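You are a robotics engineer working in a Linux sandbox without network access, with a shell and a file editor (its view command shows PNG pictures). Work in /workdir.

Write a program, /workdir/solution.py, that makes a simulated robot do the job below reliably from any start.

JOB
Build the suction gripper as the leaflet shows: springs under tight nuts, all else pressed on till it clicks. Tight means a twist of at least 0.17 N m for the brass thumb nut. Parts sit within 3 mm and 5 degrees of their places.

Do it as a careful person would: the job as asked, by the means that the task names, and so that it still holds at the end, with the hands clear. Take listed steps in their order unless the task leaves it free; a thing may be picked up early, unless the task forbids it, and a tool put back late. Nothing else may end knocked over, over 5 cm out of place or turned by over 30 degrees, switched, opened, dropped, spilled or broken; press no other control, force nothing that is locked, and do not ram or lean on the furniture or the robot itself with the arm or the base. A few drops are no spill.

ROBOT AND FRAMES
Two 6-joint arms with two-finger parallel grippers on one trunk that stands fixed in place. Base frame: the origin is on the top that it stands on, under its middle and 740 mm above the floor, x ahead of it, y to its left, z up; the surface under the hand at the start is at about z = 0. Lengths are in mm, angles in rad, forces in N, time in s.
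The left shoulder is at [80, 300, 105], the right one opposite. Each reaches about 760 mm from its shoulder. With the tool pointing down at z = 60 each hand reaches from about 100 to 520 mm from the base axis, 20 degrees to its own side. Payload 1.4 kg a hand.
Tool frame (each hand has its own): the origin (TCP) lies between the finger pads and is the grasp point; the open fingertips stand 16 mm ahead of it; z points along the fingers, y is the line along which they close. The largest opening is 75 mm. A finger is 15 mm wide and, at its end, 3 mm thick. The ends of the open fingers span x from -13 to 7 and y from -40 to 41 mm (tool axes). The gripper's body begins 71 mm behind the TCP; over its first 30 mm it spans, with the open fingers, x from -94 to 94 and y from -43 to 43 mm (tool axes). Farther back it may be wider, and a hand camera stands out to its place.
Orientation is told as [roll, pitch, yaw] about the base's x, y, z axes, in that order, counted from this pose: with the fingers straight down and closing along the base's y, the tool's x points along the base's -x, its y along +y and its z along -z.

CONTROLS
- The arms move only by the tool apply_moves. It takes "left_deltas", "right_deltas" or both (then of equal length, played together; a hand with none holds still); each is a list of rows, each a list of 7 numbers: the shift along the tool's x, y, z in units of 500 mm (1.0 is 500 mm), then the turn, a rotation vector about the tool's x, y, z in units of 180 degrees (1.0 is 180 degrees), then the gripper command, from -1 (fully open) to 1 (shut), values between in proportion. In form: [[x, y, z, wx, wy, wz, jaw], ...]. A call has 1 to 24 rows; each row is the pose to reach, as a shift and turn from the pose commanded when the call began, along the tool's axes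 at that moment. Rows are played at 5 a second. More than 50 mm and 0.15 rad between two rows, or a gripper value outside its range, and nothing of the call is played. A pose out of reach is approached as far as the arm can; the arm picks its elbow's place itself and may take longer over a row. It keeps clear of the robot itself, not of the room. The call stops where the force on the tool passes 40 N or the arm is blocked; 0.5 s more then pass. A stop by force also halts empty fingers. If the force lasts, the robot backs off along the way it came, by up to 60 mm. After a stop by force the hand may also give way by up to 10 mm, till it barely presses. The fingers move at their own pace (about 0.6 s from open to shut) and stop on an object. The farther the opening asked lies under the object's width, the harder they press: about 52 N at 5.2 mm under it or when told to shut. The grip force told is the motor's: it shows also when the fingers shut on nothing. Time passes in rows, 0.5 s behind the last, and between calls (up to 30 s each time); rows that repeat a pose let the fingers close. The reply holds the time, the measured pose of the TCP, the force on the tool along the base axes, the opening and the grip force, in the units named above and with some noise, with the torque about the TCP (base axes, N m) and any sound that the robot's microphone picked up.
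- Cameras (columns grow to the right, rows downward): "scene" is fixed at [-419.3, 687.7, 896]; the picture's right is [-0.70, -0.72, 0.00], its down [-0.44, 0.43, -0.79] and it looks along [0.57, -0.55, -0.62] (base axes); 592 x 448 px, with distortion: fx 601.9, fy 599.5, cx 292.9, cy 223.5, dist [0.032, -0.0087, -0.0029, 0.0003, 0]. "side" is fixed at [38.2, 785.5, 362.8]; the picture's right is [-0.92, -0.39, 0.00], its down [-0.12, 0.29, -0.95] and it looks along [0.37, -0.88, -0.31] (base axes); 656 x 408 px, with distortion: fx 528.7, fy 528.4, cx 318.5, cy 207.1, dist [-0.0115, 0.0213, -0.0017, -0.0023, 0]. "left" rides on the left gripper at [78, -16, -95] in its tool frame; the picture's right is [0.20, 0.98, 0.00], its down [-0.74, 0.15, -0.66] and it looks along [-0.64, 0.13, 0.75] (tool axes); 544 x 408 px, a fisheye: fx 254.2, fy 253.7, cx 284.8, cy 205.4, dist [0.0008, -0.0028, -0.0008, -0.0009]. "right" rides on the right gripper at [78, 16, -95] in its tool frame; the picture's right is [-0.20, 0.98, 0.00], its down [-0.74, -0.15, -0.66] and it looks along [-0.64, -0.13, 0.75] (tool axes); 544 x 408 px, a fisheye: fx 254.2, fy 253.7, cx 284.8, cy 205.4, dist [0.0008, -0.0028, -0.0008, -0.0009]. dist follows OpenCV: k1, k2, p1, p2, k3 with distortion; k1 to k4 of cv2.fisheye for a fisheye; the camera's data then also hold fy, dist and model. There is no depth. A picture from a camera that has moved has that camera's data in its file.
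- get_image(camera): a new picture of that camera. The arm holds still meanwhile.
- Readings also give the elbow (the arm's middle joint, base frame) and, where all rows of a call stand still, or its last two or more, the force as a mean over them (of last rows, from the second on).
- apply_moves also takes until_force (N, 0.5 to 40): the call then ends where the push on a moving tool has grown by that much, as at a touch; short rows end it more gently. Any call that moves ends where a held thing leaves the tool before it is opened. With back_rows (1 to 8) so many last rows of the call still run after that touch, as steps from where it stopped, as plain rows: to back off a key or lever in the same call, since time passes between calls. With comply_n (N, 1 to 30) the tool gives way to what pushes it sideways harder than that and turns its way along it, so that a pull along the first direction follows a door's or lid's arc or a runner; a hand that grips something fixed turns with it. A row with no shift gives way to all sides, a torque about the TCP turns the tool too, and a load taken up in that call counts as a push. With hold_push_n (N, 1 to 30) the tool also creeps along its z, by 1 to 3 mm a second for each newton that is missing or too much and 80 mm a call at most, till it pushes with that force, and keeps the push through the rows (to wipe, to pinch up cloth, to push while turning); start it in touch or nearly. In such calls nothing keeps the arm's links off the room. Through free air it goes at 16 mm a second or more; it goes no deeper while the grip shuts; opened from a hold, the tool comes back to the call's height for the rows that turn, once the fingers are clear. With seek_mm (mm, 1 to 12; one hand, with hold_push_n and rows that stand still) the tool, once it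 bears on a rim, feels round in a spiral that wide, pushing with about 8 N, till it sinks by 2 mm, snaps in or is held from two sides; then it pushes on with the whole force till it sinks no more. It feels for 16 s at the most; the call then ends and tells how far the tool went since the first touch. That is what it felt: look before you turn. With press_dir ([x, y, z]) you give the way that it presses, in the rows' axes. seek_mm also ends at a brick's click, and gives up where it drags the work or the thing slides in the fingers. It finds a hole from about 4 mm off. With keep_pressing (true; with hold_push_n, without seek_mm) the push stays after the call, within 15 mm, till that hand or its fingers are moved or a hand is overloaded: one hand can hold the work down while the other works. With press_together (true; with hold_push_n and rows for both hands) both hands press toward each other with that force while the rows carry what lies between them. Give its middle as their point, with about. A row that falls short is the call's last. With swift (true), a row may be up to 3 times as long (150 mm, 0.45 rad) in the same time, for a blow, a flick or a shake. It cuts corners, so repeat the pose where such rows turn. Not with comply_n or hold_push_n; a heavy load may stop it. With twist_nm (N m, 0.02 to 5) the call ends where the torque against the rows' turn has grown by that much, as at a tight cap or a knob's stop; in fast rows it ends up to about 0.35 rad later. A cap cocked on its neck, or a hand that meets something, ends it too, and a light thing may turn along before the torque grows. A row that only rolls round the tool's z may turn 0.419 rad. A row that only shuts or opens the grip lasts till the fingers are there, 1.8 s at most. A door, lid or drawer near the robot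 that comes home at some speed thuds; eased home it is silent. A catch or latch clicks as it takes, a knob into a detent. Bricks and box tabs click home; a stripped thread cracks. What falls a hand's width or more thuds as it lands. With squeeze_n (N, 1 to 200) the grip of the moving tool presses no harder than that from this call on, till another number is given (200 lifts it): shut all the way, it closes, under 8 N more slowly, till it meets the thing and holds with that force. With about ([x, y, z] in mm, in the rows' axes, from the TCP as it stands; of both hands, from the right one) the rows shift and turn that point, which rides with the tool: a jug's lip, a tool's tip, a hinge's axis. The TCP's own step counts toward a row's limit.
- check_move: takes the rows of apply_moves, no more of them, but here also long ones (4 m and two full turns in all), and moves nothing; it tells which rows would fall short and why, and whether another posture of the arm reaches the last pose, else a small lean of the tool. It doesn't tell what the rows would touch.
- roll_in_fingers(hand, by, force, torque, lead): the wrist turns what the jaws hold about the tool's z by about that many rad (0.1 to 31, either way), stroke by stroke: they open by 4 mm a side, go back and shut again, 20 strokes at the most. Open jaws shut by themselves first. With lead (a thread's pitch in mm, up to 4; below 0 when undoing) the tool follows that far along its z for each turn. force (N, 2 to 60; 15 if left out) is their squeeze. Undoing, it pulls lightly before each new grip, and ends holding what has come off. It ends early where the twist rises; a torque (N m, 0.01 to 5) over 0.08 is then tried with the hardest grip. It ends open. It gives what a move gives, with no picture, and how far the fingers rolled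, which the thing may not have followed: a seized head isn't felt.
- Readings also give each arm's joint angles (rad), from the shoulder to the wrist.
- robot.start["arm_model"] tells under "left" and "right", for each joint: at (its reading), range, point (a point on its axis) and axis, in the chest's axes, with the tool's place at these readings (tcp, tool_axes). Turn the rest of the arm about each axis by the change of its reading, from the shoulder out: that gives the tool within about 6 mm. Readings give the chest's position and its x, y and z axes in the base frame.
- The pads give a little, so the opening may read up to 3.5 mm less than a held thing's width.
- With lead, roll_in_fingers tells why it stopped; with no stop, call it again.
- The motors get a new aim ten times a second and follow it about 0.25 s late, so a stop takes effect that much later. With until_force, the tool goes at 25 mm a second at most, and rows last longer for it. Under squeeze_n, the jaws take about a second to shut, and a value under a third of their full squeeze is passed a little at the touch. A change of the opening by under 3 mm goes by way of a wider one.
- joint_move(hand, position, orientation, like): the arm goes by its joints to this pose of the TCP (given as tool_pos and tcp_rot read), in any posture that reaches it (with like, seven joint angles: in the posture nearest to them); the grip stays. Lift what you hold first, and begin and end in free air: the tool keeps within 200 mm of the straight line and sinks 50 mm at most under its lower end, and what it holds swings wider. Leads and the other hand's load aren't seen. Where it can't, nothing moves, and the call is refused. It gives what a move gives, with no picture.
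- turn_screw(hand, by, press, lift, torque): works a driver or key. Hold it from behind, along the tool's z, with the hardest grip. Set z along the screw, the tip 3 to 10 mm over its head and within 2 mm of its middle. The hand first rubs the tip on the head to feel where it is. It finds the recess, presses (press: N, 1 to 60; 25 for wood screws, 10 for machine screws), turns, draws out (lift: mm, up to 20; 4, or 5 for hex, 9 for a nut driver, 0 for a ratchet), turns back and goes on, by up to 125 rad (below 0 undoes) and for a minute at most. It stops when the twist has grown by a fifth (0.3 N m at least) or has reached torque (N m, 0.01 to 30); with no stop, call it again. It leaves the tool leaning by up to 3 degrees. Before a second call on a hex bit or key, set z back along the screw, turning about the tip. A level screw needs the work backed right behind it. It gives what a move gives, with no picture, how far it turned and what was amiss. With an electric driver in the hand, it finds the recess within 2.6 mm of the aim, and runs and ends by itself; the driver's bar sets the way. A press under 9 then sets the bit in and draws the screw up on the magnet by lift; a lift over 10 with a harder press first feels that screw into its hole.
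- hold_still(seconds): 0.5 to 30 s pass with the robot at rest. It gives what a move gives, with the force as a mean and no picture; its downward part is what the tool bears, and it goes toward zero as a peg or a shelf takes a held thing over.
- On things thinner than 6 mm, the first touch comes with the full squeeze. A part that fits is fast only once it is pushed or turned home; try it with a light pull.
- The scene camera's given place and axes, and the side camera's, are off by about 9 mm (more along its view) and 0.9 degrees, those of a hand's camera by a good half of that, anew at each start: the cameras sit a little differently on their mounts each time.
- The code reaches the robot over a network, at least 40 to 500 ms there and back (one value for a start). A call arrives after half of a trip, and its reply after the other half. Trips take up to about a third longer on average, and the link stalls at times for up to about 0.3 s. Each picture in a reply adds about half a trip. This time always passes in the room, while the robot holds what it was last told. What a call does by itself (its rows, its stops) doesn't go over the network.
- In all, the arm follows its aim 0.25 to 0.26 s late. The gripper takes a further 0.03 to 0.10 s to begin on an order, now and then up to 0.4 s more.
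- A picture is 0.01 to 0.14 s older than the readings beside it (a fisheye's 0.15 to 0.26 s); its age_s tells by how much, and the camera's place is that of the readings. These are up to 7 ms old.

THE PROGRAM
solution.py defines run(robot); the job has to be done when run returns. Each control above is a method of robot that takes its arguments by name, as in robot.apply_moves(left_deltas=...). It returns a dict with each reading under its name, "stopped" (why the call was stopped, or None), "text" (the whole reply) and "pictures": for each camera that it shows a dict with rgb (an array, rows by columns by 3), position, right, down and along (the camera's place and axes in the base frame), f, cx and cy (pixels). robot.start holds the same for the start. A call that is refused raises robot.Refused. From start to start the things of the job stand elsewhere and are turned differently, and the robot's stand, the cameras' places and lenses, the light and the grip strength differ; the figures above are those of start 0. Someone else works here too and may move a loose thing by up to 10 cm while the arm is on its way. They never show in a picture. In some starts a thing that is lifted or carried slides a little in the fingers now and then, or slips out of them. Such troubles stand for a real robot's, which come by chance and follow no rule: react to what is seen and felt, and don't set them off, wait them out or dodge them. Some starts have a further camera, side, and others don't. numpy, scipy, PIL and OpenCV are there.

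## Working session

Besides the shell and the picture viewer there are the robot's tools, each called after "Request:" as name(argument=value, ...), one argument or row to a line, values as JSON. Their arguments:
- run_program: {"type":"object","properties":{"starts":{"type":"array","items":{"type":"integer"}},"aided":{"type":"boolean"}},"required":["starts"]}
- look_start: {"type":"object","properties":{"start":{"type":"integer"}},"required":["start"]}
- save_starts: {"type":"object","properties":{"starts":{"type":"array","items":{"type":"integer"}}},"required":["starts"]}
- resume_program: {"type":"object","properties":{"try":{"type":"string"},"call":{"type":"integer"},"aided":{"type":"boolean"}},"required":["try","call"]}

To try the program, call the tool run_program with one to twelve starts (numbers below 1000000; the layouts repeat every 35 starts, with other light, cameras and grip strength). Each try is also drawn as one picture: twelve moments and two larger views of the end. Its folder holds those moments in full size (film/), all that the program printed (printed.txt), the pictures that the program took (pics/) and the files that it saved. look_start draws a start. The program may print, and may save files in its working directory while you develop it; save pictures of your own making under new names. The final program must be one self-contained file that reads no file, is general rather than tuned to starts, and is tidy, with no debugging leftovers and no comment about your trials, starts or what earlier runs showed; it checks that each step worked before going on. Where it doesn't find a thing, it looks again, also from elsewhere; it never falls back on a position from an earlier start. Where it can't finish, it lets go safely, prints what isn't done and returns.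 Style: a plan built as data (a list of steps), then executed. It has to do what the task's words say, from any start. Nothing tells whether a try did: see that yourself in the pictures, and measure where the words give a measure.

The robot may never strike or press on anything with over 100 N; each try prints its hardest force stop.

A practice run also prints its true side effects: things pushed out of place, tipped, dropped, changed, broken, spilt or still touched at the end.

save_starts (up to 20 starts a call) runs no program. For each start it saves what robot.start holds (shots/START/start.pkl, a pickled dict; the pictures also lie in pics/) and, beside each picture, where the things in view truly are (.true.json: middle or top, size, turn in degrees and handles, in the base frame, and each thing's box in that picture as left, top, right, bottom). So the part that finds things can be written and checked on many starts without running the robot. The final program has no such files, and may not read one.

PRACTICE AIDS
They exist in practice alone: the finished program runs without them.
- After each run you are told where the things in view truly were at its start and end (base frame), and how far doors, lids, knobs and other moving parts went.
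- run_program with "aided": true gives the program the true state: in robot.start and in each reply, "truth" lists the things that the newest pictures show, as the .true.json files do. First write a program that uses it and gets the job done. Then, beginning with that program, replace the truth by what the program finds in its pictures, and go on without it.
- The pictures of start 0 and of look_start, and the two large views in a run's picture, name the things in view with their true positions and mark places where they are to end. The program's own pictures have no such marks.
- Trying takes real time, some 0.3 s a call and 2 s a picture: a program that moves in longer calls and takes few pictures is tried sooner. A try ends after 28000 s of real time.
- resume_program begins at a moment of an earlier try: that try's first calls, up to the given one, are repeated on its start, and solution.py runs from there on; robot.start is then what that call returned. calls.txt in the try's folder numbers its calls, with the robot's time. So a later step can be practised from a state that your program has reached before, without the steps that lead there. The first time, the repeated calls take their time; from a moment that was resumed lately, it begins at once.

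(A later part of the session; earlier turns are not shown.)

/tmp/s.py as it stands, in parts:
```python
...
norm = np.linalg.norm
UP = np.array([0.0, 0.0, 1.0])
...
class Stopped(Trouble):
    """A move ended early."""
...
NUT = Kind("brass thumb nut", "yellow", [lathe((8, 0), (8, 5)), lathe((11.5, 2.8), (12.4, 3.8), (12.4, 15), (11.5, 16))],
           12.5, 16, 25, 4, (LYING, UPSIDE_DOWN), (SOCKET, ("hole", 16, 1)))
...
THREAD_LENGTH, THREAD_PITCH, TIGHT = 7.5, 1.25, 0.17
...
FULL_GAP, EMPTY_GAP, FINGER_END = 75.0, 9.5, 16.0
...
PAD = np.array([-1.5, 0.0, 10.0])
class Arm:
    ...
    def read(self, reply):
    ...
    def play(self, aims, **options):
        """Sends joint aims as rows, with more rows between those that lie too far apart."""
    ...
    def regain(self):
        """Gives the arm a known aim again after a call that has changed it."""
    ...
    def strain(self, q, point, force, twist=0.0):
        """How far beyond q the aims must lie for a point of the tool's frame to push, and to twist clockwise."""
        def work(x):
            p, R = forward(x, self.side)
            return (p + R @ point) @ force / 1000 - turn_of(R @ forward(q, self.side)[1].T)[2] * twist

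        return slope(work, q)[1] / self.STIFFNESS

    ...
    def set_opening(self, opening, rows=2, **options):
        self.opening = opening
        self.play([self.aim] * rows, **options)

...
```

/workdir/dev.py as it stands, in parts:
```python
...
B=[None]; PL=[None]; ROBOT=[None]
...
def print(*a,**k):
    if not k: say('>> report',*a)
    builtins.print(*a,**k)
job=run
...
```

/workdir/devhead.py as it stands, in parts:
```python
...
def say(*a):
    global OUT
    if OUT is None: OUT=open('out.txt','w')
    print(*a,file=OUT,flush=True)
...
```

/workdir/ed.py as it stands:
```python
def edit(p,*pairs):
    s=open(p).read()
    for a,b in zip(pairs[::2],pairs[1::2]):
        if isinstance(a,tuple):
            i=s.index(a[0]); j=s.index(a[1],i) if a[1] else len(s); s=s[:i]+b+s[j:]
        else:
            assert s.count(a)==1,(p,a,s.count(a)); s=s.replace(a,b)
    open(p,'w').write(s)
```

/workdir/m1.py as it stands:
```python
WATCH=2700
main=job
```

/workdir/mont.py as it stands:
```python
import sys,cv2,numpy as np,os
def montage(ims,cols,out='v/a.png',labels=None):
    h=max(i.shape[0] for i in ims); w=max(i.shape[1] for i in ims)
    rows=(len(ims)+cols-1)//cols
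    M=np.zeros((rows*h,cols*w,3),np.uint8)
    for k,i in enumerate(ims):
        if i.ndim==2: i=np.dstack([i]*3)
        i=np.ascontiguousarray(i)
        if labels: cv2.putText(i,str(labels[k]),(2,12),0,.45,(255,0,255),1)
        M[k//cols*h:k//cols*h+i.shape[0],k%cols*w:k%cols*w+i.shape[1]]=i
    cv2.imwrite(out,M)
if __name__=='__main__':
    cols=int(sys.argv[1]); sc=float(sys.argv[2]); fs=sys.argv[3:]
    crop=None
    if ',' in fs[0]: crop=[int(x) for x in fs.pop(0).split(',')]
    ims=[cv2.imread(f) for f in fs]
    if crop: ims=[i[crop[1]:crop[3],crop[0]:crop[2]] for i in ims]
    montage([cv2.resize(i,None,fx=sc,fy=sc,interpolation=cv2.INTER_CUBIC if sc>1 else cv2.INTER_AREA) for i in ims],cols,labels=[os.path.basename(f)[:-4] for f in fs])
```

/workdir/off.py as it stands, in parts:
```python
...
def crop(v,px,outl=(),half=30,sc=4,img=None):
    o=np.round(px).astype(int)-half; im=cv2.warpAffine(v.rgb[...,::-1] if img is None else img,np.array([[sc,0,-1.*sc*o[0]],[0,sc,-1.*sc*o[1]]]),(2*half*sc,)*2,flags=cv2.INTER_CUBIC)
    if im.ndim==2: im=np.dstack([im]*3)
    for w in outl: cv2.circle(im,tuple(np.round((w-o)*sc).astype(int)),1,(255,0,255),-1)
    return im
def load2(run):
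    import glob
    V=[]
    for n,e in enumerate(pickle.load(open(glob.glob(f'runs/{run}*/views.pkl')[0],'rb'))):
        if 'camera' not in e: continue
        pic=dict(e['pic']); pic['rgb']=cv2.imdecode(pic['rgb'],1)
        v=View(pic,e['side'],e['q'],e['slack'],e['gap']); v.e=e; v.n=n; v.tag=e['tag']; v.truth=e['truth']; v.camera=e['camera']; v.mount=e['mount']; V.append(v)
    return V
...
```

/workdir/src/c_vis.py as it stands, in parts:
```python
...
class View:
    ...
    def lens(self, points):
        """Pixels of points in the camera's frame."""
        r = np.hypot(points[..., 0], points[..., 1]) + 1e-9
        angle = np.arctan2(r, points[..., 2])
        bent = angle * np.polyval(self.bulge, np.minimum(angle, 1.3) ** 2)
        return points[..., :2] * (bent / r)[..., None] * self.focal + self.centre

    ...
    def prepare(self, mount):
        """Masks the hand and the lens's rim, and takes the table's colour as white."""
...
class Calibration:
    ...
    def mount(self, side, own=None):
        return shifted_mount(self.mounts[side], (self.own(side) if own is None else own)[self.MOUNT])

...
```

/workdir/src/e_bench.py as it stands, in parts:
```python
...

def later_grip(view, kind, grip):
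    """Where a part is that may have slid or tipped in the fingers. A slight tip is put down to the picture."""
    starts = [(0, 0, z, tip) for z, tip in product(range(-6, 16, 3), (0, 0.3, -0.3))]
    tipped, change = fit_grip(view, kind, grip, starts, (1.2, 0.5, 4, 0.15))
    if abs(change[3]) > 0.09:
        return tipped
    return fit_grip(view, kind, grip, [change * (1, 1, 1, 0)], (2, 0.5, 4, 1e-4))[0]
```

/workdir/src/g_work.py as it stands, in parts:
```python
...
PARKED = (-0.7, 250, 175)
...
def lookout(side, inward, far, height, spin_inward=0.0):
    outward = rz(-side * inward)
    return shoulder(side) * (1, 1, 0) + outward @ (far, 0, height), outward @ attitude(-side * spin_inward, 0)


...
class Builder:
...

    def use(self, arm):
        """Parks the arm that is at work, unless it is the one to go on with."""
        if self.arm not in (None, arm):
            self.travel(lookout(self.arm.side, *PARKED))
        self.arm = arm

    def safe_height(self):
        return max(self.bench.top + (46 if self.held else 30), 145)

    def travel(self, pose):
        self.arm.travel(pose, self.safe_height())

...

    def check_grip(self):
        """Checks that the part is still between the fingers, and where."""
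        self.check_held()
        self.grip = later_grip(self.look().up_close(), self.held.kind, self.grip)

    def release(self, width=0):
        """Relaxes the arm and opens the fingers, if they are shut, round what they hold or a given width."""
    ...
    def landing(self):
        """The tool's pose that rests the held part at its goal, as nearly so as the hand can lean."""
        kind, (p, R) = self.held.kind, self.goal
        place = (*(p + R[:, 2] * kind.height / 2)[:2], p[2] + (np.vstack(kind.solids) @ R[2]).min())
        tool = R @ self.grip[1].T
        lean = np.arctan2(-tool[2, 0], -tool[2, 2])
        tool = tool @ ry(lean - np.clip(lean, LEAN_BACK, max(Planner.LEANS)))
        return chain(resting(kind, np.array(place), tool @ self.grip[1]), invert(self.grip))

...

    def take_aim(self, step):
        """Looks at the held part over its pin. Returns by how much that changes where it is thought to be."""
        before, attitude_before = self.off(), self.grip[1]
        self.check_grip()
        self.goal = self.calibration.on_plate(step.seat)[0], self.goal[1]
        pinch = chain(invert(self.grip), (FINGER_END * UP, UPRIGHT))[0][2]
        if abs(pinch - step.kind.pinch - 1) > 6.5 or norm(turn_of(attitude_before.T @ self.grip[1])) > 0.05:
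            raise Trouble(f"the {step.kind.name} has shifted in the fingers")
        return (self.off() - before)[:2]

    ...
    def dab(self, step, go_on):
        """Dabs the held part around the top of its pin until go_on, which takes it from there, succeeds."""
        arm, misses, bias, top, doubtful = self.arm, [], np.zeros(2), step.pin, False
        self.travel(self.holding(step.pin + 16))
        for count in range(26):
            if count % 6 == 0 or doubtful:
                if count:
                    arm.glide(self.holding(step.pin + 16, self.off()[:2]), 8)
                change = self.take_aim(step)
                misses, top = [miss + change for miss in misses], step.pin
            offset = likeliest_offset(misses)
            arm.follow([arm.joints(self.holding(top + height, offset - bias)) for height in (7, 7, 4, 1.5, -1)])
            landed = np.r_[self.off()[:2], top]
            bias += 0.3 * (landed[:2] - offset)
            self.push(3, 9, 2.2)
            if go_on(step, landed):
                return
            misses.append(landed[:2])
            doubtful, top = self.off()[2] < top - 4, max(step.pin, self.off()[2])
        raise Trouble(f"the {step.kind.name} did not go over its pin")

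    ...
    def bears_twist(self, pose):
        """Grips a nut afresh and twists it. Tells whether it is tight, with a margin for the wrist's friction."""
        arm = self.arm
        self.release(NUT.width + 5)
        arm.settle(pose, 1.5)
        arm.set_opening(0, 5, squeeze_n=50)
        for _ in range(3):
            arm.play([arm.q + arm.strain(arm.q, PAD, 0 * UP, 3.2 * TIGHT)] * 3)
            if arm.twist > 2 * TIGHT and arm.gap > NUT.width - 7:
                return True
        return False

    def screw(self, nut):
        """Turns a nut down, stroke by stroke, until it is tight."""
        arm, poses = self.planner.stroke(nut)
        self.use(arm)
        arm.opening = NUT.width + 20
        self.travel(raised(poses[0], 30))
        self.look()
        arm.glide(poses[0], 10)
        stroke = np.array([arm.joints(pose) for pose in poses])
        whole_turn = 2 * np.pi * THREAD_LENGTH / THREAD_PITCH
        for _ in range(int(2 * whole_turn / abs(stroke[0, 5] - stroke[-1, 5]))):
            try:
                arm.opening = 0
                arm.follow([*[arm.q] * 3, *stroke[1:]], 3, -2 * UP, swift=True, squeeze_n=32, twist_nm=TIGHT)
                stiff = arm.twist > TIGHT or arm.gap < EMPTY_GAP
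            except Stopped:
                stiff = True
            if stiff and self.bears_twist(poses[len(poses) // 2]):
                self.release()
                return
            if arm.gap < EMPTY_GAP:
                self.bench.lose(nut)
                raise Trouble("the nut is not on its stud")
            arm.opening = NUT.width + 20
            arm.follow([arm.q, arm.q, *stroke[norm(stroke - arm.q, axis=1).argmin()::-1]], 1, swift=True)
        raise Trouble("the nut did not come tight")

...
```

```bash
cd /workdir; cat > t31.py <<'E'
from off import *
ims=[];lab=[]
V=load2('027_start2')
for v in V:
    if v.n in(95,96,97,98,99,100):
        v.prepare(v.mount); c=v.lens((PAD-v.mount[0])@v.mount[1]); ims.append(crop(v,c-(0,20),(),70,3)); lab.append(str(v.n)+v.tag)
        print(v.n,[(t['centre'],t['tilt']) for t in v.truth if 'nut' in t['name'] or 'spring' in t['name'] if norm(np.array(t['centre'][:2])-(295,35))<30],[(round(t['centre'][2]),t['name']) for t in v.truth if t['centre'][2]>100])
montage(ims,3,labels=lab)
E
timeout 100 python3 t31.py; grep -A14 "^look 97 " runs/027_start2/out.txt | cut -c1-200; n=$(grep -n -m1 "did not come tight" runs/027_start11/out.txt | cut -d: -f1); head -$n runs/027_start11/out.txt | tail -13 | cut -c1-330
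```

```text
95 [([295.0, 35.0, 63.0], 0)] []
96 [([295.0, 35.0, 63.0], 0)] []
97 [([295.0, 35.0, 63.0], 0), ([288.0, 29.0, 136.0], 1)] [(136, 'brass thumb nut')]
98 [([295.0, 35.0, 63.0], 0), ([285.0, 33.0, 127.0], 1)] [(127, 'brass thumb nut')]
99 [([295.0, 35.0, 63.0], 0), ([285.0, 34.0, 128.0], 1)] [(128, 'brass thumb nut')]
100 [([295.0, 35.0, 63.0], 0), ([286.0, 32.0, 126.0], 1)] [(126, 'brass thumb nut')]
look 97 check_grip 4 [1.56 0.46 0.66]
grip brass thumb nut [-2.93 -0.27 25.13] tilt 1.0 true-est [ 0.19 -0.83 -0.31] tilt 1 yaw -125.0
   follow6 l 849.3 p [285.2  35.8 134.1] lag [-19 -14  37 -45  16 -16] F [ 0.7 -1.9  0.8] M [0.01, 0.03, 0.03] gap 23.6 34.8  
   push15 l 852.9 p [279.1  36.6 129.6] lag [-14  29  16 -29  -3   2] F [ 0.2  1.6 -1. ] M [0.04, -0.01, -0.02] gap 23.6 35.3  
push (3, 9, 2.2) from [-4.45 -4.2  33.47] off [-10.97  -2.61  28.81]
   follow6 l 854.7 p [286.   36.5 132.2] lag [-21 -20  28 -38 -10 -24] F [ 1.7 -3.2  0.1] M [0.03, 0.01, 0.02] gap 23.6 35.5  
   push15 l 858.3 p [283.3  31.  129. ] lag [-12  32  20  -3   8   3] F [ 0.2 -0.7  0.8] M [-0.02, 0.01, 0.01] gap 23.6 35.1  
push (3, 9, 2.2) from [-3.74 -3.33 31.55] off [-6.5  -9.04 28.38]
   follow6 l 860.3 p [286.7  37.9 130.8] lag [-20 -26  30 -43  18 -18] F [ 0.5 -1.9  0.3] M [0.0, 0.06, 0.03] gap 23.6 35.1  
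   push15 l 863.9 p [282.4  33.  128.4] lag [-15  30  25 -13   9   2] F [-0.4 -0.8  1.8] M [-0.03, -0.01, -0.04] gap 23.6 34.9  
push (3, 9, 2.2) from [-3.18 -1.86 30.1 ] off [-7.48 -6.87 27.7 ]
   follow6 l 865.8 p [287.4  37.8 130.9] lag [-23 -23  31 -42  16 -20] F [ 1.6 -3.3  0.6] M [-0.02, 0.04, 0.01] gap 23.6 35.6  
   push15 l 869.4 p [283.9  32.7 128.9] lag [-13  32  24 -10  11   3] F [1.3 0.3 4.4] M [0.0, -0.04, 0.01] gap 23.6 34.8  
push (3, 9, 2.2) from [-2.4  -1.99 30.23] off [-5.92 -7.38 28.28]
   follow6 l 871.2 p [287.7  38.3 130.9] lag [-22 -22  27 -40  19 -19] F [ 1.9 -2.6  0.6] M [0.0, 0.06, 0.05] gap 23.6 35.1  
   releas1 l 680.3 p [376.3  58.9  94.8] lag [ 0 -1  1 -1  2  0] F [-0.2 -0.5  0.7] M [0.12, 0.05, 0.08] gap 23.6 28.3  
   set_op2 l 681.5 p [376.2  58.8  94.8] lag [ 0 -1  1 -1  2 -1] F [ 0.5 -0.3  0.9] M [-0.03, 0.01, -0.02] gap 44.5 0.1  
   follow13 l 684.7 p [381.4  70.9  95. ] lag [  9 -34  16 -17 -17 -18] F [ 2.2 -1.8  0.8] M [0.03, 0.01, 0.0] gap 44.5 0.1  
   follow2 l 685.7 p [381.9  70.5  95.1] lag [  9 -36   2  -2 -15 -13] F [ 1.6 -0.9  0.7] M [0.04, -0.02, 0.05] gap 44.5 0.0  
   follow2 l 686.6 p [381.   70.4  96.3] lag [  8 -31  -3   2  -2  -2] F [ 1.7 -2.2  0.5] M [0.01, -0.02, 0.0] gap 44.5 0.0  
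   follow2 l 687.6 p [380.8  70.7  95.8] lag [ 8 -1 -2  1  0  2] F [-0.3  0.5 -0.7] M [0.01, 0.01, 0.0] gap 44.5 0.0  
   set_op5 l 689.8 p [379.3  68.5  95.8] lag [ 4 -1 -2  1  5 -1] F [ 0.2  0.8 -0.2] M [0.0, 0.06, -0.04] gap 23.9 44.7  
   bears_3 l 691.0 p [379.8  68.6  96. ] lag [  5  -1   1  -2  -8 -26] F [-0.1 -0.2  0. ] M [0.02, -0.02, 0.1] gap 23.8 44.8  
   bears_3 l 692.2 p [379.9  68.6  96. ] lag [  6   0   0  -1  -9 -32] F [-0.3 -0.5  0.4] M [-0.03, -0.02, 0.2] gap 23.4 43.9  
   bears_3 l 693.4 p [379.9  68.6  96. ] lag [  6   0   0   0 -10 -37] F [ 1.1 -1.3 -0.6] M [0.03, -0.01, 0.2] gap 23.4 43.6  
bears False
   follow9 l 695.8 p [379.7  59.1  94.8] lag [ -8  22 -22  19  -1  36] F [-2.9  0.7 -0.5] M [-0.01, 0.01, -0.02] gap 45.6 0.0  
>> report Trying again, as the nut did not come tight.
```

```bash
cd /workdir; n=$(grep -n -m1 "^look 97 " runs/027_start2/out.txt | cut -d: -f1); head -$n runs/027_start2/out.txt | grep -E "^   [a-z_0-9 ]* l " | tail -48 | cut -c1-230 | sed 's/  */ /g'
```

```text
 push15 l 402.2 p [ 290. -127.3 114.8] lag [ 0 40 35 40 3 1] F [-0.5 -0.4 6.9] M [-0.06, -0.05, -0.02] gap 16.1 28.6 
 push15 l 405.8 p [ 290.5 -128.1 98.2] lag [-2 22 28 59 -2 -2] F [ 0.7 -2.7 0.4] M [-0.08, 0.0, -0.01] gap 15.6 28.9 
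 follow5 l 407.5 p [ 290.8 -129.1 73. ] lag [ -1 -47 32 -35 -14 -3] F [ 1.2 -2.6 1.7] M [0.05, -0.02, 0.02] gap 15.6 28.6 
 releas1 l 408.3 p [ 290.2 -128.1 70.7] lag [ 0 2 -10 5 -1 0] F [-0.4 0. -0.8] M [-0.02, -0.03, 0.0] gap 15.6 28.3 
 set_op2 l 409.5 p [ 290.3 -128.3 71.4] lag [ 0 0 -6 2 -3 1] F [-1.5 1.4 -0.5] M [-0.01, 0.0, -0.01] gap 30.4 0.0 
 follow6 l 411.3 p [ 289.8 -128.9 145.5] lag [ -6 31 -28 31 -1 -14] F [-2.2 2.6 -2.1] M [-0.04, -0.01, 0.05] gap 30.4 0.1 
 follow19 l 419.0 p [251. 463. 174.6] lag [ -1 12 -15 -20 11 11] F [-1.4 -1. -0.7] M [-0.05, 0.01, 0.01] gap 30.4 0.1 
 follow15 l 462.8 p [322.6 229.6 81.7] lag [ 1 14 15 -20 -13 -17] F [-0.2 -0.4 0.5] M [0.04, 0.04, 0.02] gap 35.5 0.1 
 follow3 l 464.1 p [322.1 230.2 48.7] lag [ 1 14 13 -23 -2 -3] F [0.3 0.1 0.4] M [0.0, 0.04, -0.01] gap 35.5 0.1 
 follow4 l 465.7 p [321.9 230.3 24.7] lag [ -1 20 11 -21 -1 -1] F [-0.3 0. 1.3] M [-0.02, 0.03, 0.0] gap 35.5 0.1 
 set_op5 l 468.1 p [322.4 230.1 24.2] lag [ 0 20 10 -18 1 0] F [-1.1 -0.3 5.6] M [0.02, -0.01, -0.02] gap 15.9 26.5 
 follow5 l 469.9 p [320. 230.6 51.2] lag [ 0 -20 -26 25 0 0] F [-0.2 0.1 -1.4] M [0.01, -0.01, 0.0] gap 15.9 26.2 
 follow16 l 473.9 p [291.2 35.6 141.9] lag [ 2 -23 10 -19 -11 -15] F [ 0.8 -1.6 1.3] M [0.0, 0.01, 0.03] gap 15.9 26.4 
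 follow6 l 475.9 p [292.4 36. 123.4] lag [ -6 -33 20 -24 -2 -1] F [ 1.9 -1.8 0.3] M [0.06, 0.02, 0.04] gap 15.9 26.0 
 push15 l 479.5 p [293.3 37.6 118.8] lag [ -2 29 18 -15 -5 -2] F [0.2 0.6 4.7] M [0.03, -0.03, 0.0] gap 15.9 25.9 
 push15 l 483.1 p [293.1 37.4 118.6] lag [ -3 29 41 -35 -6 -5] F [-0.3 0.4 9.4] M [0.03, 0.01, 0.0] gap 15.9 25.8 
 push15 l 486.7 p [292.4 36.6 118.5] lag [ -5 30 39 -33 -7 -8] F [ 1.5 -0.3 11.5] M [0.03, 0.06, -0.01] gap 15.9 26.5 
 push15 l 490.2 p [292.7 36.9 118.5] lag [ -2 31 39 -34 -5 -4] F [ 0.1 -1.3 9.6] M [0.03, 0.03, 0.03] gap 15.9 26.0 
 push15 l 493.9 p [293. 37.1 118.6] lag [ -2 30 39 -34 -5 -4] F [-0.2 -0.7 9.5] M [-0.01, 0.05, -0.04] gap 15.9 26.3 
 releas1 l 494.6 p [293. 37.2 118.1] lag [-1 2 -1 0 0 -1] F [-0.4 -0.1 4. ] M [0.01, -0.01, 0.02] gap 15.9 25.8 
 set_op2 l 495.8 p [292.8 37.5 117.9] lag [-1 2 0 0 0 -1] F [-0.2 -0.7 0.3] M [-0.01, 0.0, -0.01] gap 30.5 0.1 
 follow3 l 497.0 p [291.9 37.8 146. ] lag [ 0 25 -22 24 0 2] F [-2.2 1.1 -2. ] M [-0.03, 0.01, 0.0] gap 30.5 0.0 
 follow17 l 501.3 p [405.3 403.4 83.3] lag [ -5 24 13 -23 9 8] F [0.4 0.4 1. ] M [0.04, 0.02, 0.01] gap 35.8 0.0 
 follow3 l 502.8 p [405. 404.5 48.4] lag [ -4 13 21 -28 -17 -18] F [ 0.1 -0.3 1.3] M [0.02, 0.03, 0.03] gap 35.8 0.1 
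 follow4 l 504.4 p [404.6 404.3 24.9] lag [ 0 20 18 -25 -15 -14] F [ 0.1 -0.5 0.5] M [0.03, 0.03, 0.06] gap 35.8 0.1 
 set_op5 l 506.9 p [404.8 404.5 24.6] lag [ 0 18 19 -26 -14 -10] F [-0.8 -0.2 0.3] M [0.04, 0.03, -0.01] gap 15.8 28.5 
 follow5 l 508.6 p [403.1 404.2 51.2] lag [ -2 -31 -22 22 -2 -2] F [ 0.3 0.2 -1.1] M [-0.04, -0.01, -0.02] gap 15.8 28.3 
 follow21 l 513.4 p [379.3 35.8 142.8] lag [ 0 -33 22 -31 -12 -12] F [ 2.1 -1.7 0.6] M [0.01, 0.01, 0.0] gap 15.8 28.4 
 follow6 l 515.5 p [380.7 36.1 123. ] lag [ -8 -34 12 -19 -2 -3] F [ 2.4 -1.3 1.6] M [0.03, 0.01, 0.03] gap 15.8 28.4 
 push15 l 519.1 p [378.9 37.6 118.6] lag [-2 38 20 -2 4 4] F [-0.3 -0.7 8.8] M [-0.05, -0.05, -0.03] gap 15.8 28.4 
 push15 l 522.7 p [380.1 37.3 105. ] lag [-2 21 16 12 -1 5] F [1. 0.1 0.9] M [0.0, -0.01, 0.0] gap 15.8 28.2 
 follow6 l 524.5 p [380.3 37.6 73.9] lag [ 1 -41 25 -30 0 13] F [ 3.2 -2.2 0.6] M [0.06, 0.05, -0.02] gap 15.8 27.9 
 releas1 l 525.2 p [380.6 37.3 73.1] lag [ 0 3 -6 5 0 1] F [0.1 0.1 0.2] M [0.03, 0.0, -0.01] gap 15.8 27.8 
 set_op2 l 526.4 p [380.6 37.3 73.1] lag [ 0 3 -6 5 0 1] F [ 0.2 -0.3 0.3] M [0.0, 0.02, -0.02] gap 30.8 0.1 
 follow6 l 528.2 p [380.4 37. 145. ] lag [ -6 27 -28 31 1 3] F [-2.2 1.6 -1.8] M [-0.01, -0.02, 0.02] gap 30.8 0.0 
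 follow15 l 533.9 p [251.5 461.4 175.4] lag [ -6 14 -14 -21 12 15] F [-0.2 -0.4 -1.2] M [-0.02, 0.05, -0.04] gap 30.8 0.0 
 follow15 l 830.3 p [410.8 182.6 81. ] lag [ -5 -13 4 -32 -1 -12] F [ 2.8 -1.6 -0.3] M [-0.01, 0.0, 0.01] gap 44.6 0.0 
 follow3 l 831.7 p [412.8 176.5 45.1] lag [ -4 39 5 -33 23 10] F [0.1 0.3 1.2] M [-0.02, 0.05, -0.02] gap 44.6 0.1 
 follow2 l 832.7 p [414.9 176.4 45. ] lag [-13 40 -23 -26 23 -15] F [-1.6 -0.5 0.2] M [-0.02, 0.03, 0.09] gap 44.6 0.1 
 follow2 l 833.7 p [414.7 176.2 45. ] lag [-13 40 -23 0 23 -16] F [-1.9 0.2 0.1] M [-0.02, 0.0, 0.01] gap 44.6 0.0 
 follow2 l 834.6 p [414.7 176.2 45. ] lag [-13 40 -23 0 23 -16] F [-0.7 0.4 -0.3] M [-0.03, 0.0, -0.02] gap 44.6 0.0 
 follow4 l 836.3 p [411.3 176.9 27.1] lag [-16 45 -3 -26 22 -16] F [-0.7 0.8 0.9] M [0.01, 0.06, 0.01] gap 44.6 0.2 
 follow2 l 837.3 p [411.8 177. 26. ] lag [-15 42 -32 -24 22 -17] F [-1.8 0.1 1. ] M [0.0, 0.08, 0.01] gap 44.6 0.0 
 follow2 l 838.3 p [411.7 177.1 26. ] lag [-15 42 -33 0 22 -16] F [-2.3 -0.2 0.1] M [-0.03, -0.01, 0.02] gap 44.6 0.0 
 follow2 l 839.3 p [411.7 177.1 26. ] lag [-15 42 -33 0 22 -16] F [-1.4 0.8 -0.6] M [-0.02, 0.01, 0.04] gap 44.6 0.1 
 set_op5 l 841.6 p [412.3 177.3 26.1] lag [-15 41 -31 -1 19 -18] F [-1. 0.3 0.7] M [-0.06, -0.03, 0.02] gap 23.6 35.1 
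 follow5 l 843.4 p [407.1 177.8 54.9] lag [ -4 -17 -34 19 5 0] F [-0.3 -0.6 -0.5] M [-0.01, -0.04, -0.02] gap 23.6 35.1 
 follow16 l 847.2 p [280.8 34.4 152.2] lag [-15 -8 31 -41 8 -23] F [ 1.7 -1.8 0.6] M [0.02, 0.02, 0.04] gap 23.6 35.5 
```

```bash
cd /workdir; grep -A62 -m1 ">> screw" runs/027_start11/out.txt | tail -42 | sed 's/  */ /g' | cut -c1-215
```

```text
 follow14 l 484.6 p [379.6 59.3 96.2] lag [ -6 25 -23 20 1 37] F [-3.7 2.8 -1.5] M [-0.03, -0.01, -0.01] gap 45.0 0.1 
 follow16 l 488.4 p [389. 71.6 96.2] lag [ 8 31 -10 14 -28 -20] F [-0.2 2.6 0.9] M [0.04, 0.12, 0.05] gap 23.6 27.3 
 follow14 l 491.8 p [380.2 59.3 96.6] lag [ -6 25 -21 21 1 41] F [-2. 1.2 -1.3] M [-0.06, -0.05, 0.0] gap 44.6 0.0 
 before regain l 494.7 p [380.8 77.3 97.2] lag [ 15 65 -59 202 -110 -1159] F [2.5 0.2 2.7] M [-0.06, -0.08, -0.17] gap 23.6 32.7 stopped in row 12 (left hand): the torque grew by the amount asked; the commanded pose
 regain l 496.1 p [380. 78.3 97.1] lag [ 0 0 -1 0 -12 -48] F [-0.6 -0.3 -0.1] M [0.06, -0.04, 0.26] gap 23.1 33.1 
 releas1 l 496.9 p [379.9 78.5 97. ] lag [ 1 0 0 0 0 -1] F [1.1 0. 0.6] M [0.0, 0.05, 0.08] gap 23.1 33.2 
 set_op2 l 498.0 p [379.9 78.5 97. ] lag [ 1 0 0 0 0 -1] F [ 0.2 0.4 -0.6] M [0.01, -0.02, -0.01] gap 44.9 0.0 
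 follow7 l 500.0 p [379.5 68.2 95.9] lag [ -5 -32 15 -17 18 22] F [ 0.7 -1.9 0.1] M [0.03, 0.03, -0.01] gap 44.9 0.0 
 set_op5 l 502.2 p [380.4 69.2 95.8] lag [ -4 -30 12 -14 11 15] F [ 1.3 -2.1 0.4] M [-0.19, 0.06, -0.08] gap 23.5 44.7 
 bears_3 l 503.4 p [380. 68.9 95.5] lag [ 2 -1 -1 1 -5 -37] F [-0.1 -1. -0.5] M [0.0, -0.02, 0.17] gap 23.5 44.1 
 bears_3 l 504.6 p [379.9 68.6 95.5] lag [ 5 0 0 0 -10 -39] F [0.8 0.1 0.2] M [-0.02, 0.05, 0.21] gap 23.5 44.0 
 bears_3 l 505.8 p [379.9 68.6 95.4] lag [ 6 0 -1 0 -11 -40] F [-0.3 -0.8 0.9] M [-0.05, 0.05, 0.25] gap 23.5 43.9 
bears False
 follow9 l 508.2 p [379.2 59. 95. ] lag [ -8 21 -19 17 0 32] F [-1.7 1.3 -1.2] M [-0.04, -0.04, -0.04] gap 45.3 0.2 
 before regain l 510.0 p [372.3 56.8 95.8] lag [ 28 63 -59 119 -360 -3127] F [-2.7 -0.4 0.6] M [0.01, 0.08, -0.15] gap 21.8 30.1 stopped in row 6 (left hand): the torque grew by the amount asked; the commanded pose 
 regain l 511.4 p [371.1 54.6 95.2] lag [ -2 3 -3 0 4 -25] F [-0.3 -1.7 1.1] M [-0.05, -0.06, 0.07] gap 20.7 32.4 
 releas1 l 512.1 p [370.7 54.6 95.2] lag [ 0 0 -1 1 2 1] F [-0.6 -0.6 1.3] M [-0.02, -0.04, -0.02] gap 20.7 32.3 
 set_op2 l 513.3 p [370.5 54. 95.5] lag [0 0 0 0 4 2] F [-0.1 -0.4 -0.2] M [0.01, 0.0, -0.02] gap 44.7 0.0 
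 follow13 l 516.5 p [381.6 69.5 95.3] lag [ 6 -40 25 -23 -17 -25] F [ 2.7 -1.8 0.1] M [0.04, 0.03, 0.02] gap 44.7 0.0 
 follow2 l 517.5 p [381.6 69.4 95.3] lag [ 7 -40 25 -24 -16 -21] F [ 2.6 -1.5 0.5] M [0.02, 0.04, 0.03] gap 44.7 0.1 
 follow2 l 518.5 p [381.8 69.8 95.3] lag [ 8 -40 24 -23 -1 -14] F [ 3. -2.1 0.8] M [0.0, 0.02, 0.0] gap 44.7 0.0 
 follow2 l 519.5 p [381.6 69.7 95.4] lag [ 7 -39 23 -23 -1 -1] F [ 1.8 -1.5 1. ] M [0.02, 0.03, 0.03] gap 44.7 0.0 
 set_op5 l 521.7 p [380.6 68.6 95.1] lag [ 5 -38 21 -21 4 -1] F [ 2.8 -1.5 0.7] M [-0.02, 0.12, -0.02] gap 23.4 45.1 
 bears_3 l 522.9 p [380.3 68.3 94.9] lag [ 5 -1 -1 -1 -8 -34] F [-0.8 -1.2 -0.1] M [0.07, -0.05, 0.21] gap 23.5 44.7 
 bears_3 l 524.1 p [380.3 68.1 95. ] lag [ 5 -1 1 -1 -11 -40] F [ 0.5 -0.1 0.2] M [0.01, -0.01, 0.21] gap 23.5 44.4 
 bears_3 l 525.3 p [380.4 68.1 95.1] lag [ 7 0 0 0 -10 -41] F [ 0.4 -0.6 1. ] M [0.0, 0.03, 0.28] gap 23.5 43.9 
bears False
 follow9 l 527.7 p [380.1 59.7 95.2] lag [ -6 22 -20 19 0 36] F [-2. 1.4 -1.2] M [0.01, -0.01, -0.04] gap 45.6 0.0 
 before regain l 529.5 p [380.7 63.4 94.5] lag [ 32 61 -60 150 -404 -3016] F [1.1 1.2 2.5] M [0.03, 0.07, -0.3] gap 24.5 36.8 stopped in row 7 (left hand): the torque grew by the amount asked; the commanded pose is 
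 regain l 530.4 p [381.7 65.1 94.1] lag [ 1 1 -1 -6 -15 -55] F [ 1. -0.6 0.4] M [0.02, 0.11, 0.29] gap 23.9 31.1 
 releas1 l 531.2 p [381.8 65.3 94.5] lag [ 0 -1 2 0 -1 8] F [-0.8 -0.3 0.2] M [-0.1, -0.07, 0.06] gap 24.0 31.0 
 set_op2 l 532.4 p [381.6 65.1 94.2] lag [-1 -1 1 0 -3 8] F [-0.1 1. -0.1] M [-0.05, 0.0, -0.02] gap 45.0 0.0 
 follow13 l 535.6 p [382.5 71.2 95.1] lag [ 10 -36 19 -19 -16 -20] F [ 2.2 -1.1 0.4] M [0.03, 0.03, -0.01] gap 45.0 0.1 
 follow2 l 536.5 p [381.7 70.9 94.9] lag [ 10 -35 15 2 1 -14] F [ 2.1 -0.9 0.4] M [-0.03, 0.0, -0.05] gap 45.0 0.0 
 follow2 l 537.5 p [381.8 70.4 95. ] lag [ 9 -35 2 -1 -1 1] F [ 1.7 -1.4 0.3] M [0.03, -0.03, 0.01] gap 45.0 0.2 
 follow2 l 538.5 p [381.8 70.2 95.1] lag [ 9 -35 0 0 0 0] F [ 1.6 -0.6 0.4] M [0.01, 0.01, 0.01] gap 45.0 0.1 
 set_op5 l 540.7 p [380.8 68.5 95.2] lag [ 5 -36 1 -1 3 -3] F [ 2.1 -0.9 -0.5] M [-0.01, 0.09, -0.04] gap 23.8 44.8 
 bears_3 l 541.9 p [380.2 68.4 94.8] lag [ 6 -1 -2 1 -7 -33] F [-0.5 -1.1 -0.4] M [0.01, -0.01, 0.19] gap 23.5 44.8 
 bears_3 l 543.1 p [379.9 68.6 94.5] lag [ 6 1 -1 1 -11 -37] F [ 0.4 -0.1 -0.8] M [0.03, 0.0, 0.23] gap 23.5 44.4 
 bears_3 l 544.3 p [380. 68.7 94.5] lag [ 7 0 0 0 -9 -39] F [ 0.3 -0.5 0. ] M [-0.01, -0.01, 0.25] gap 23.5 44.0 
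bears False
 follow9 l 546.7 p [379.7 60.1 95.5] lag [ -5 22 -17 14 0 35] F [-3.4 1.1 0.2] M [0.0, -0.09, -0.03] gap 45.5 0.1 
```

```bash
cd /workdir; grep -h -E "bears_|set_op5.*p \[.* (9[3-9]|10[0-9])\.[0-9 ]\]" runs/027_start{8,2}/out.txt | sed 's/  */ /g' | cut -c1-150 | head -24
```

```text
 set_op5 r 726.3 p [ 289.3 -334.2 96.4] lag [ 8 19 12 -1 -8 -11] F [-0.9 -0.4 4. ] M [0.02, -0.04, -0.07] gap 23.4 53.4 
 bears_3 r 727.6 p [ 289.2 -334.1 96.3] lag [-2 1 0 1 5 46] F [-0.6 -1.4 0.1] M [-0.04, -0.03, 0.34] gap 23.4 53.6 
 bears_3 r 729.0 p [ 289. -334.6 96.2] lag [-4 0 0 0 9 47] F [-0.6 0.4 -0.3] M [0.08, -0.05, 0.31] gap 23.4 54.5 
 bears_3 r 730.3 p [ 289. -334.6 96.2] lag [-7 0 0 0 10 49] F [-1. 0.7 0.1] M [-0.03, -0.03, 0.35] gap 23.4 53.8 
 set_op5 r 858.5 p [ 380.1 -334.7 96.2] lag [ 6 -1 1 -21 -12 -16] F [ 0.1 -0.3 0.2] M [0.02, 0.07, -0.05] gap 23.7 54.3 
 bears_3 r 859.7 p [ 380.5 -334.7 96.5] lag [-1 0 -1 0 9 47] F [-0.6 -0.8 -0.9] M [0.08, -0.01, 0.31] gap 23.7 53.9 
 bears_3 r 861.0 p [ 380.4 -335. 96.4] lag [-6 0 0 0 8 45] F [-0.1 -0.6 -0.4] M [0.11, -0.01, 0.31] gap 23.7 54.1 
 bears_3 r 862.3 p [ 380.1 -335. 96. ] lag [-7 -1 1 -1 10 47] F [-0.1 -0.8 -0.4] M [0.04, -0.08, 0.3] gap 23.7 53.7 
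 set_op5 r 875.3 p [ 380.2 -335.2 96.4] lag [ -6 -27 15 -21 10 13] F [ 2.6 -0.2 0.8] M [0.18, 0.05, 0.06] gap 23.7 54.0 
 bears_3 r 876.6 p [ 379.9 -335.2 96. ] lag [-7 -2 1 -1 10 47] F [-0.2 -0.1 -0.2] M [-0.15, 0.03, 0.31] gap 23.7 54.6 
 bears_3 r 877.9 p [ 380. -335.2 96.1] lag [-7 0 0 0 9 47] F [-0.2 1.4 0.2] M [-0.23, 0.0, 0.35] gap 23.7 54.3 
 set_op5 r 1007.2 p [ 289.9 -167.5 95.7] lag [ 2 -2 -18 -22 -9 -12] F [-2. 0.2 0.2] M [-0.12, -0.05, -0.03] gap 23.9 53.8 
 bears_3 r 1008.5 p [ 290.2 -167.5 95.8] lag [-3 -1 1 -2 7 45] F [ 0.3 -0.6 -0.4] M [-0.02, -0.13, 0.3] gap 23.9 54.4 
 bears_3 r 1009.8 p [ 290.3 -167.5 95.9] lag [-7 0 0 0 8 46] F [ 0.1 0. -0.4] M [0.09, -0.05, 0.33] gap 23.9 53.7 
 bears_3 r 1011.1 p [ 290.4 -167.5 95.9] lag [-6 0 0 0 9 45] F [-0.3 -1.4 0.7] M [0.03, -0.06, 0.31] gap 23.9 53.9 
 set_op5 r 1025.1 p [ 290.5 -167.2 96.2] lag [-6 18 1 -2 0 15] F [-1.9 -0.5 0. ] M [0.06, -0.02, 0.1] gap 23.9 53.8 
 bears_3 r 1026.3 p [ 290.7 -167.5 96.3] lag [-6 2 -2 2 9 48] F [ 0.6 -0.6 -0.7] M [0.1, -0.01, 0.27] gap 23.9 54.1 
 bears_3 r 1027.6 p [ 290.6 -167.5 96.2] lag [-7 0 0 0 9 46] F [-0.5 -0.4 0. ] M [0.13, -0.08, 0.29] gap 23.9 53.8 
 bears_3 r 1028.9 p [ 290.6 -167.5 96.2] lag [-7 0 0 0 10 48] F [ 0. -0.2 0.3] M [0.01, -0.11, 0.32] gap 23.9 53.9 
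 set_op5 r 1041.9 p [ 290.6 -167.5 96.8] lag [ -6 -21 16 -23 11 11] F [1.3 0.5 2.2] M [-0.09, 0.08, 0.09] gap 23.8 53.9 
 bears_3 r 1043.2 p [ 290.4 -167.4 96.7] lag [-7 -1 0 0 9 46] F [-0.5 -1.2 -0.1] M [0.05, 0.02, 0.34] gap 23.8 53.4 
 bears_3 r 1044.4 p [ 290.4 -167.4 96.7] lag [-7 0 0 0 9 46] F [ 0.2 -0.5 -0.2] M [-0.09, -0.02, 0.33] gap 23.8 53.8 
 bears_3 r 1045.7 p [ 290.3 -167.3 96.7] lag [-7 0 0 0 9 45] F [-0.6 -2.5 0.3] M [0.14, 0.02, 0.25] gap 23.8 53.8 
 set_op5 r 1058.9 p [ 290.7 -167.1 96.6] lag [ -5 -21 13 -20 12 11] F [0.6 2.1 0.7] M [-0.22, 0.02, 0.01] gap 23.6 54.1 
```

```bash
cd /workdir; python3 - <<'E'
from ed import edit
edit('src/g_work.py',
('    def use(self, arm):','    def safe_height'),'''    def use(self, arm):
        """Changes arms. The one that has waited may have lost its aim when the other was stopped."""
        if self.arm is not arm:
            if self.arm:
                self.travel(lookout(self.arm.side, *PARKED))
            if arm:
                arm.regain()
            self.arm = arm

''',
('        for _ in range(3):\n            arm.play([arm.q + arm.strain(arm.q, PAD, 0 * UP','    def screw('),'''        q = arm.q
        for twist in (0.75, 1.0, 1.25, 1.5):
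            arm.play([q + arm.strain(q, PAD, 0 * UP, twist)] * 3)
            if arm.twist > TIGHT + 0.14:
                return arm.gap > NUT.width - 7
        return False

''')
E
grep -E "^(>>|push|grip|carry|found)" runs/027_start2/out.txt | grep -A24 -m1 "fetch silencer" | cut -c1-150; grep -E "^(>>|grip|carry|found)" runs/027_start8/out.txt | grep -B3 -A22 -m1 "was stopped" | cut -c1-170
```

```text
>> fetch silencer at (0, 24) on the plate 126s cpu 9
carry left silencer [194.77 283.68   0.  ] cost 0.2 lean 0.20 38 [338.62 -25.34  74.  ] True
>> pick 126s cpu 9
>> put_on silencer at (0, 24) on the plate 135s cpu 9
grip silencer [ 0.27 -0.34 21.74] tilt 6.4 true-est [ 1.51 -0.79 -0.99] tilt 0 yaw -96.0
>> report Trying again, as the silencer has shifted in the fingers.
>> recover 140s cpu 10
>> set_down 140s cpu 10
grip silencer [-0.91 -0.34 22.19] tilt 0.3 true-est [-0.44  1.81 -0.63] tilt 6 yaw -19.0
>> study 148s cpu 10
found silencer [191. 285.  13.] axis [0. 0. 1.] True true-est [-0.54  1.13 -0.  ] tilt 0 yaw -19.0
>> fetch silencer at (0, 24) on the plate 160s cpu 11
carry left silencer [191.11 284.52   0.  ] cost 0.3 lean 0.20 38 [338.59 -25.34  74.  ] True
>> pick 160s cpu 11
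>> put_on silencer at (0, 24) on the plate 167s cpu 11
grip silencer [ 2.66 -0.13 21.87] tilt 5.1 true-est [ 1.43 -1.12 -0.57] tilt 0 yaw -108.0
>> report Trying again, as the silencer has shifted in the fingers.
>> recover 172s cpu 11
>> set_down 172s cpu 11
grip silencer [ 1.58 -0.25 22.7 ] tilt 0.0 true-est [-0.11  0.23 -0.2 ] tilt 5 yaw -19.0
>> study 181s cpu 11
found silencer [189. 285.  13.] axis [0. 0. 1.] True true-est [-0.34  1.48 -0.  ] tilt 0 yaw -19.0
>> fetch silencer at (0, 24) on the plate 195s cpu 12
carry left silencer [188.88 285.01   0.  ] cost 0.5 lean 0.20 38 [338.62 -25.48  74.  ] True
>> pick 195s cpu 13
carry right brass thumb nut [ 421.12 -400.84    0.  ] cost 0.0 lean 0.10 45 [ 294.13 -335.19   76.  ] True
>> pick 356s cpu 26
>> put_on brass thumb nut at (-45, -85) on the plate 365s cpu 26
>> report Trying again, as the right arm was stopped: stopped in row 9 (right hand): the held thing left the tool; the commanded pose is now the measured one.
>> recover 367s cpu 26
>> study 368s cpu 26
found brass thumb nut [ 425. -403.    8.] axis [0. 0. 1.] False true-est [-1.19  0.88 -0.  ] tilt 0 yaw 30.0
>> study 380s cpu 28
found brass thumb nut [ 425. -403.    8.] axis [0. 0. 1.] True true-est [-0.94  0.97 -0.  ] tilt 0 yaw 30.0
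>> fetch brass thumb nut at (-45, -85) on the plate 396s cpu 29
carry right brass thumb nut [ 424.94 -403.11    0.  ] cost 0.0 lean 0.10 45 [ 294.   -335.13   76.  ] True
>> pick 397s cpu 30
>> put_on brass thumb nut at (-45, -85) on the plate 406s cpu 30
grip brass thumb nut [-1.25  0.06 21.17] tilt 0.3 true-est [-0.04 -0.43 -1.38] tilt 0 yaw 36.0
>> screw 418s cpu 30
>> fetch brass thumb nut at (45, -85) on the plate 478s cpu 31
carry right brass thumb nut [ 435.95 -103.51    0.  ] cost 0.0 lean 0.10 45 [ 384.09 -335.12   76.  ] True
>> pick 479s cpu 32
>> put_on brass thumb nut at (45, -85) on the plate 488s cpu 32
grip brass thumb nut [-1.39  0.09 18.59] tilt 0.5 true-est [-0.09  0.07 -1.22] tilt 0 yaw 99.0
>> screw 500s cpu 32
>> fetch brass thumb nut at (-45, 85) on the plate 585s cpu 33
carry right brass thumb nut [ 343.91 -113.66    0.  ] cost 0.2 lean 0.10 45 [ 294.16 -165.12   76.  ] True
>> pick 585s cpu 33
>> put_on brass thumb nut at (-45, 85) on the plate 596s cpu 34
grip brass thumb nut [-1.04  0.11 19.26] tilt 0.4 true-est [ 0.7   0.13 -0.21] tilt 0 yaw -97.0
```

```bash
cd /workdir; python3 - <<'E'
from ed import edit
edit('src/e_bench.py','def later_grip(view, kind, grip):','def later_grip(view, kind, grip, slight):','abs(change[3]) > 0.09','abs(change[3]) > slight')
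edit('src/g_work.py','def check_grip(self):','def check_grip(self, slight=0.1):','self.held.kind, self.grip)\n\n    def release','self.held.kind, self.grip, slight)\n\n    def release',
'def take_aim(self, step):','def take_aim(self, step, slight):','''self.grip[1]
        self.check_grip()
        self.goal =''','''self.grip[1]
        self.check_grip(slight)
        self.goal =''','self.take_aim(step)','self.take_aim(step, 0.1 if count > 5 else 0.2)')
open('m2.py','w').write('''WATCH=2700
RNG=np.random.default_rng(int(time.time()*1e6)%2**31); DROP=[None]
class Dropper:
    def __init__(s,r): s.r=r
    def __getattr__(s,n): return getattr(s.r,n)
    def apply_moves(s,**k):
        if DROP[0]:
            rows=k.get('left_deltas') or k.get('right_deltas'); i=min(DROP[0],len(rows)-4); DROP[0]=None
            for r in rows[i:i+2]: r[6]=max(-1,1-2*(B[0].arm.gap+12)/75)
            say('>> INJECT',i,len(rows)); rows[i+4:]=[]; r=s.r.apply_moves(**k); a=B[0].arm; a.read(r); a.regain()
            if a.gap>EMPTY_GAP: a.set_opening(0,4)
            raise Stopped('injected drop')
        return s.r.apply_moves(**k)
_put=Builder.put_on; SEEN=set()
def _pp(s,step):
    if step not in SEEN and RNG.random()<.4: DROP[0]=int(RNG.integers(6,10))
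    SEEN.add(step); _put(s,step)
Builder.put_on=_pp
def main(robot): job(Dropper(robot))
''')
E
sh mk.sh m2.py
```

```text
(no output)
```

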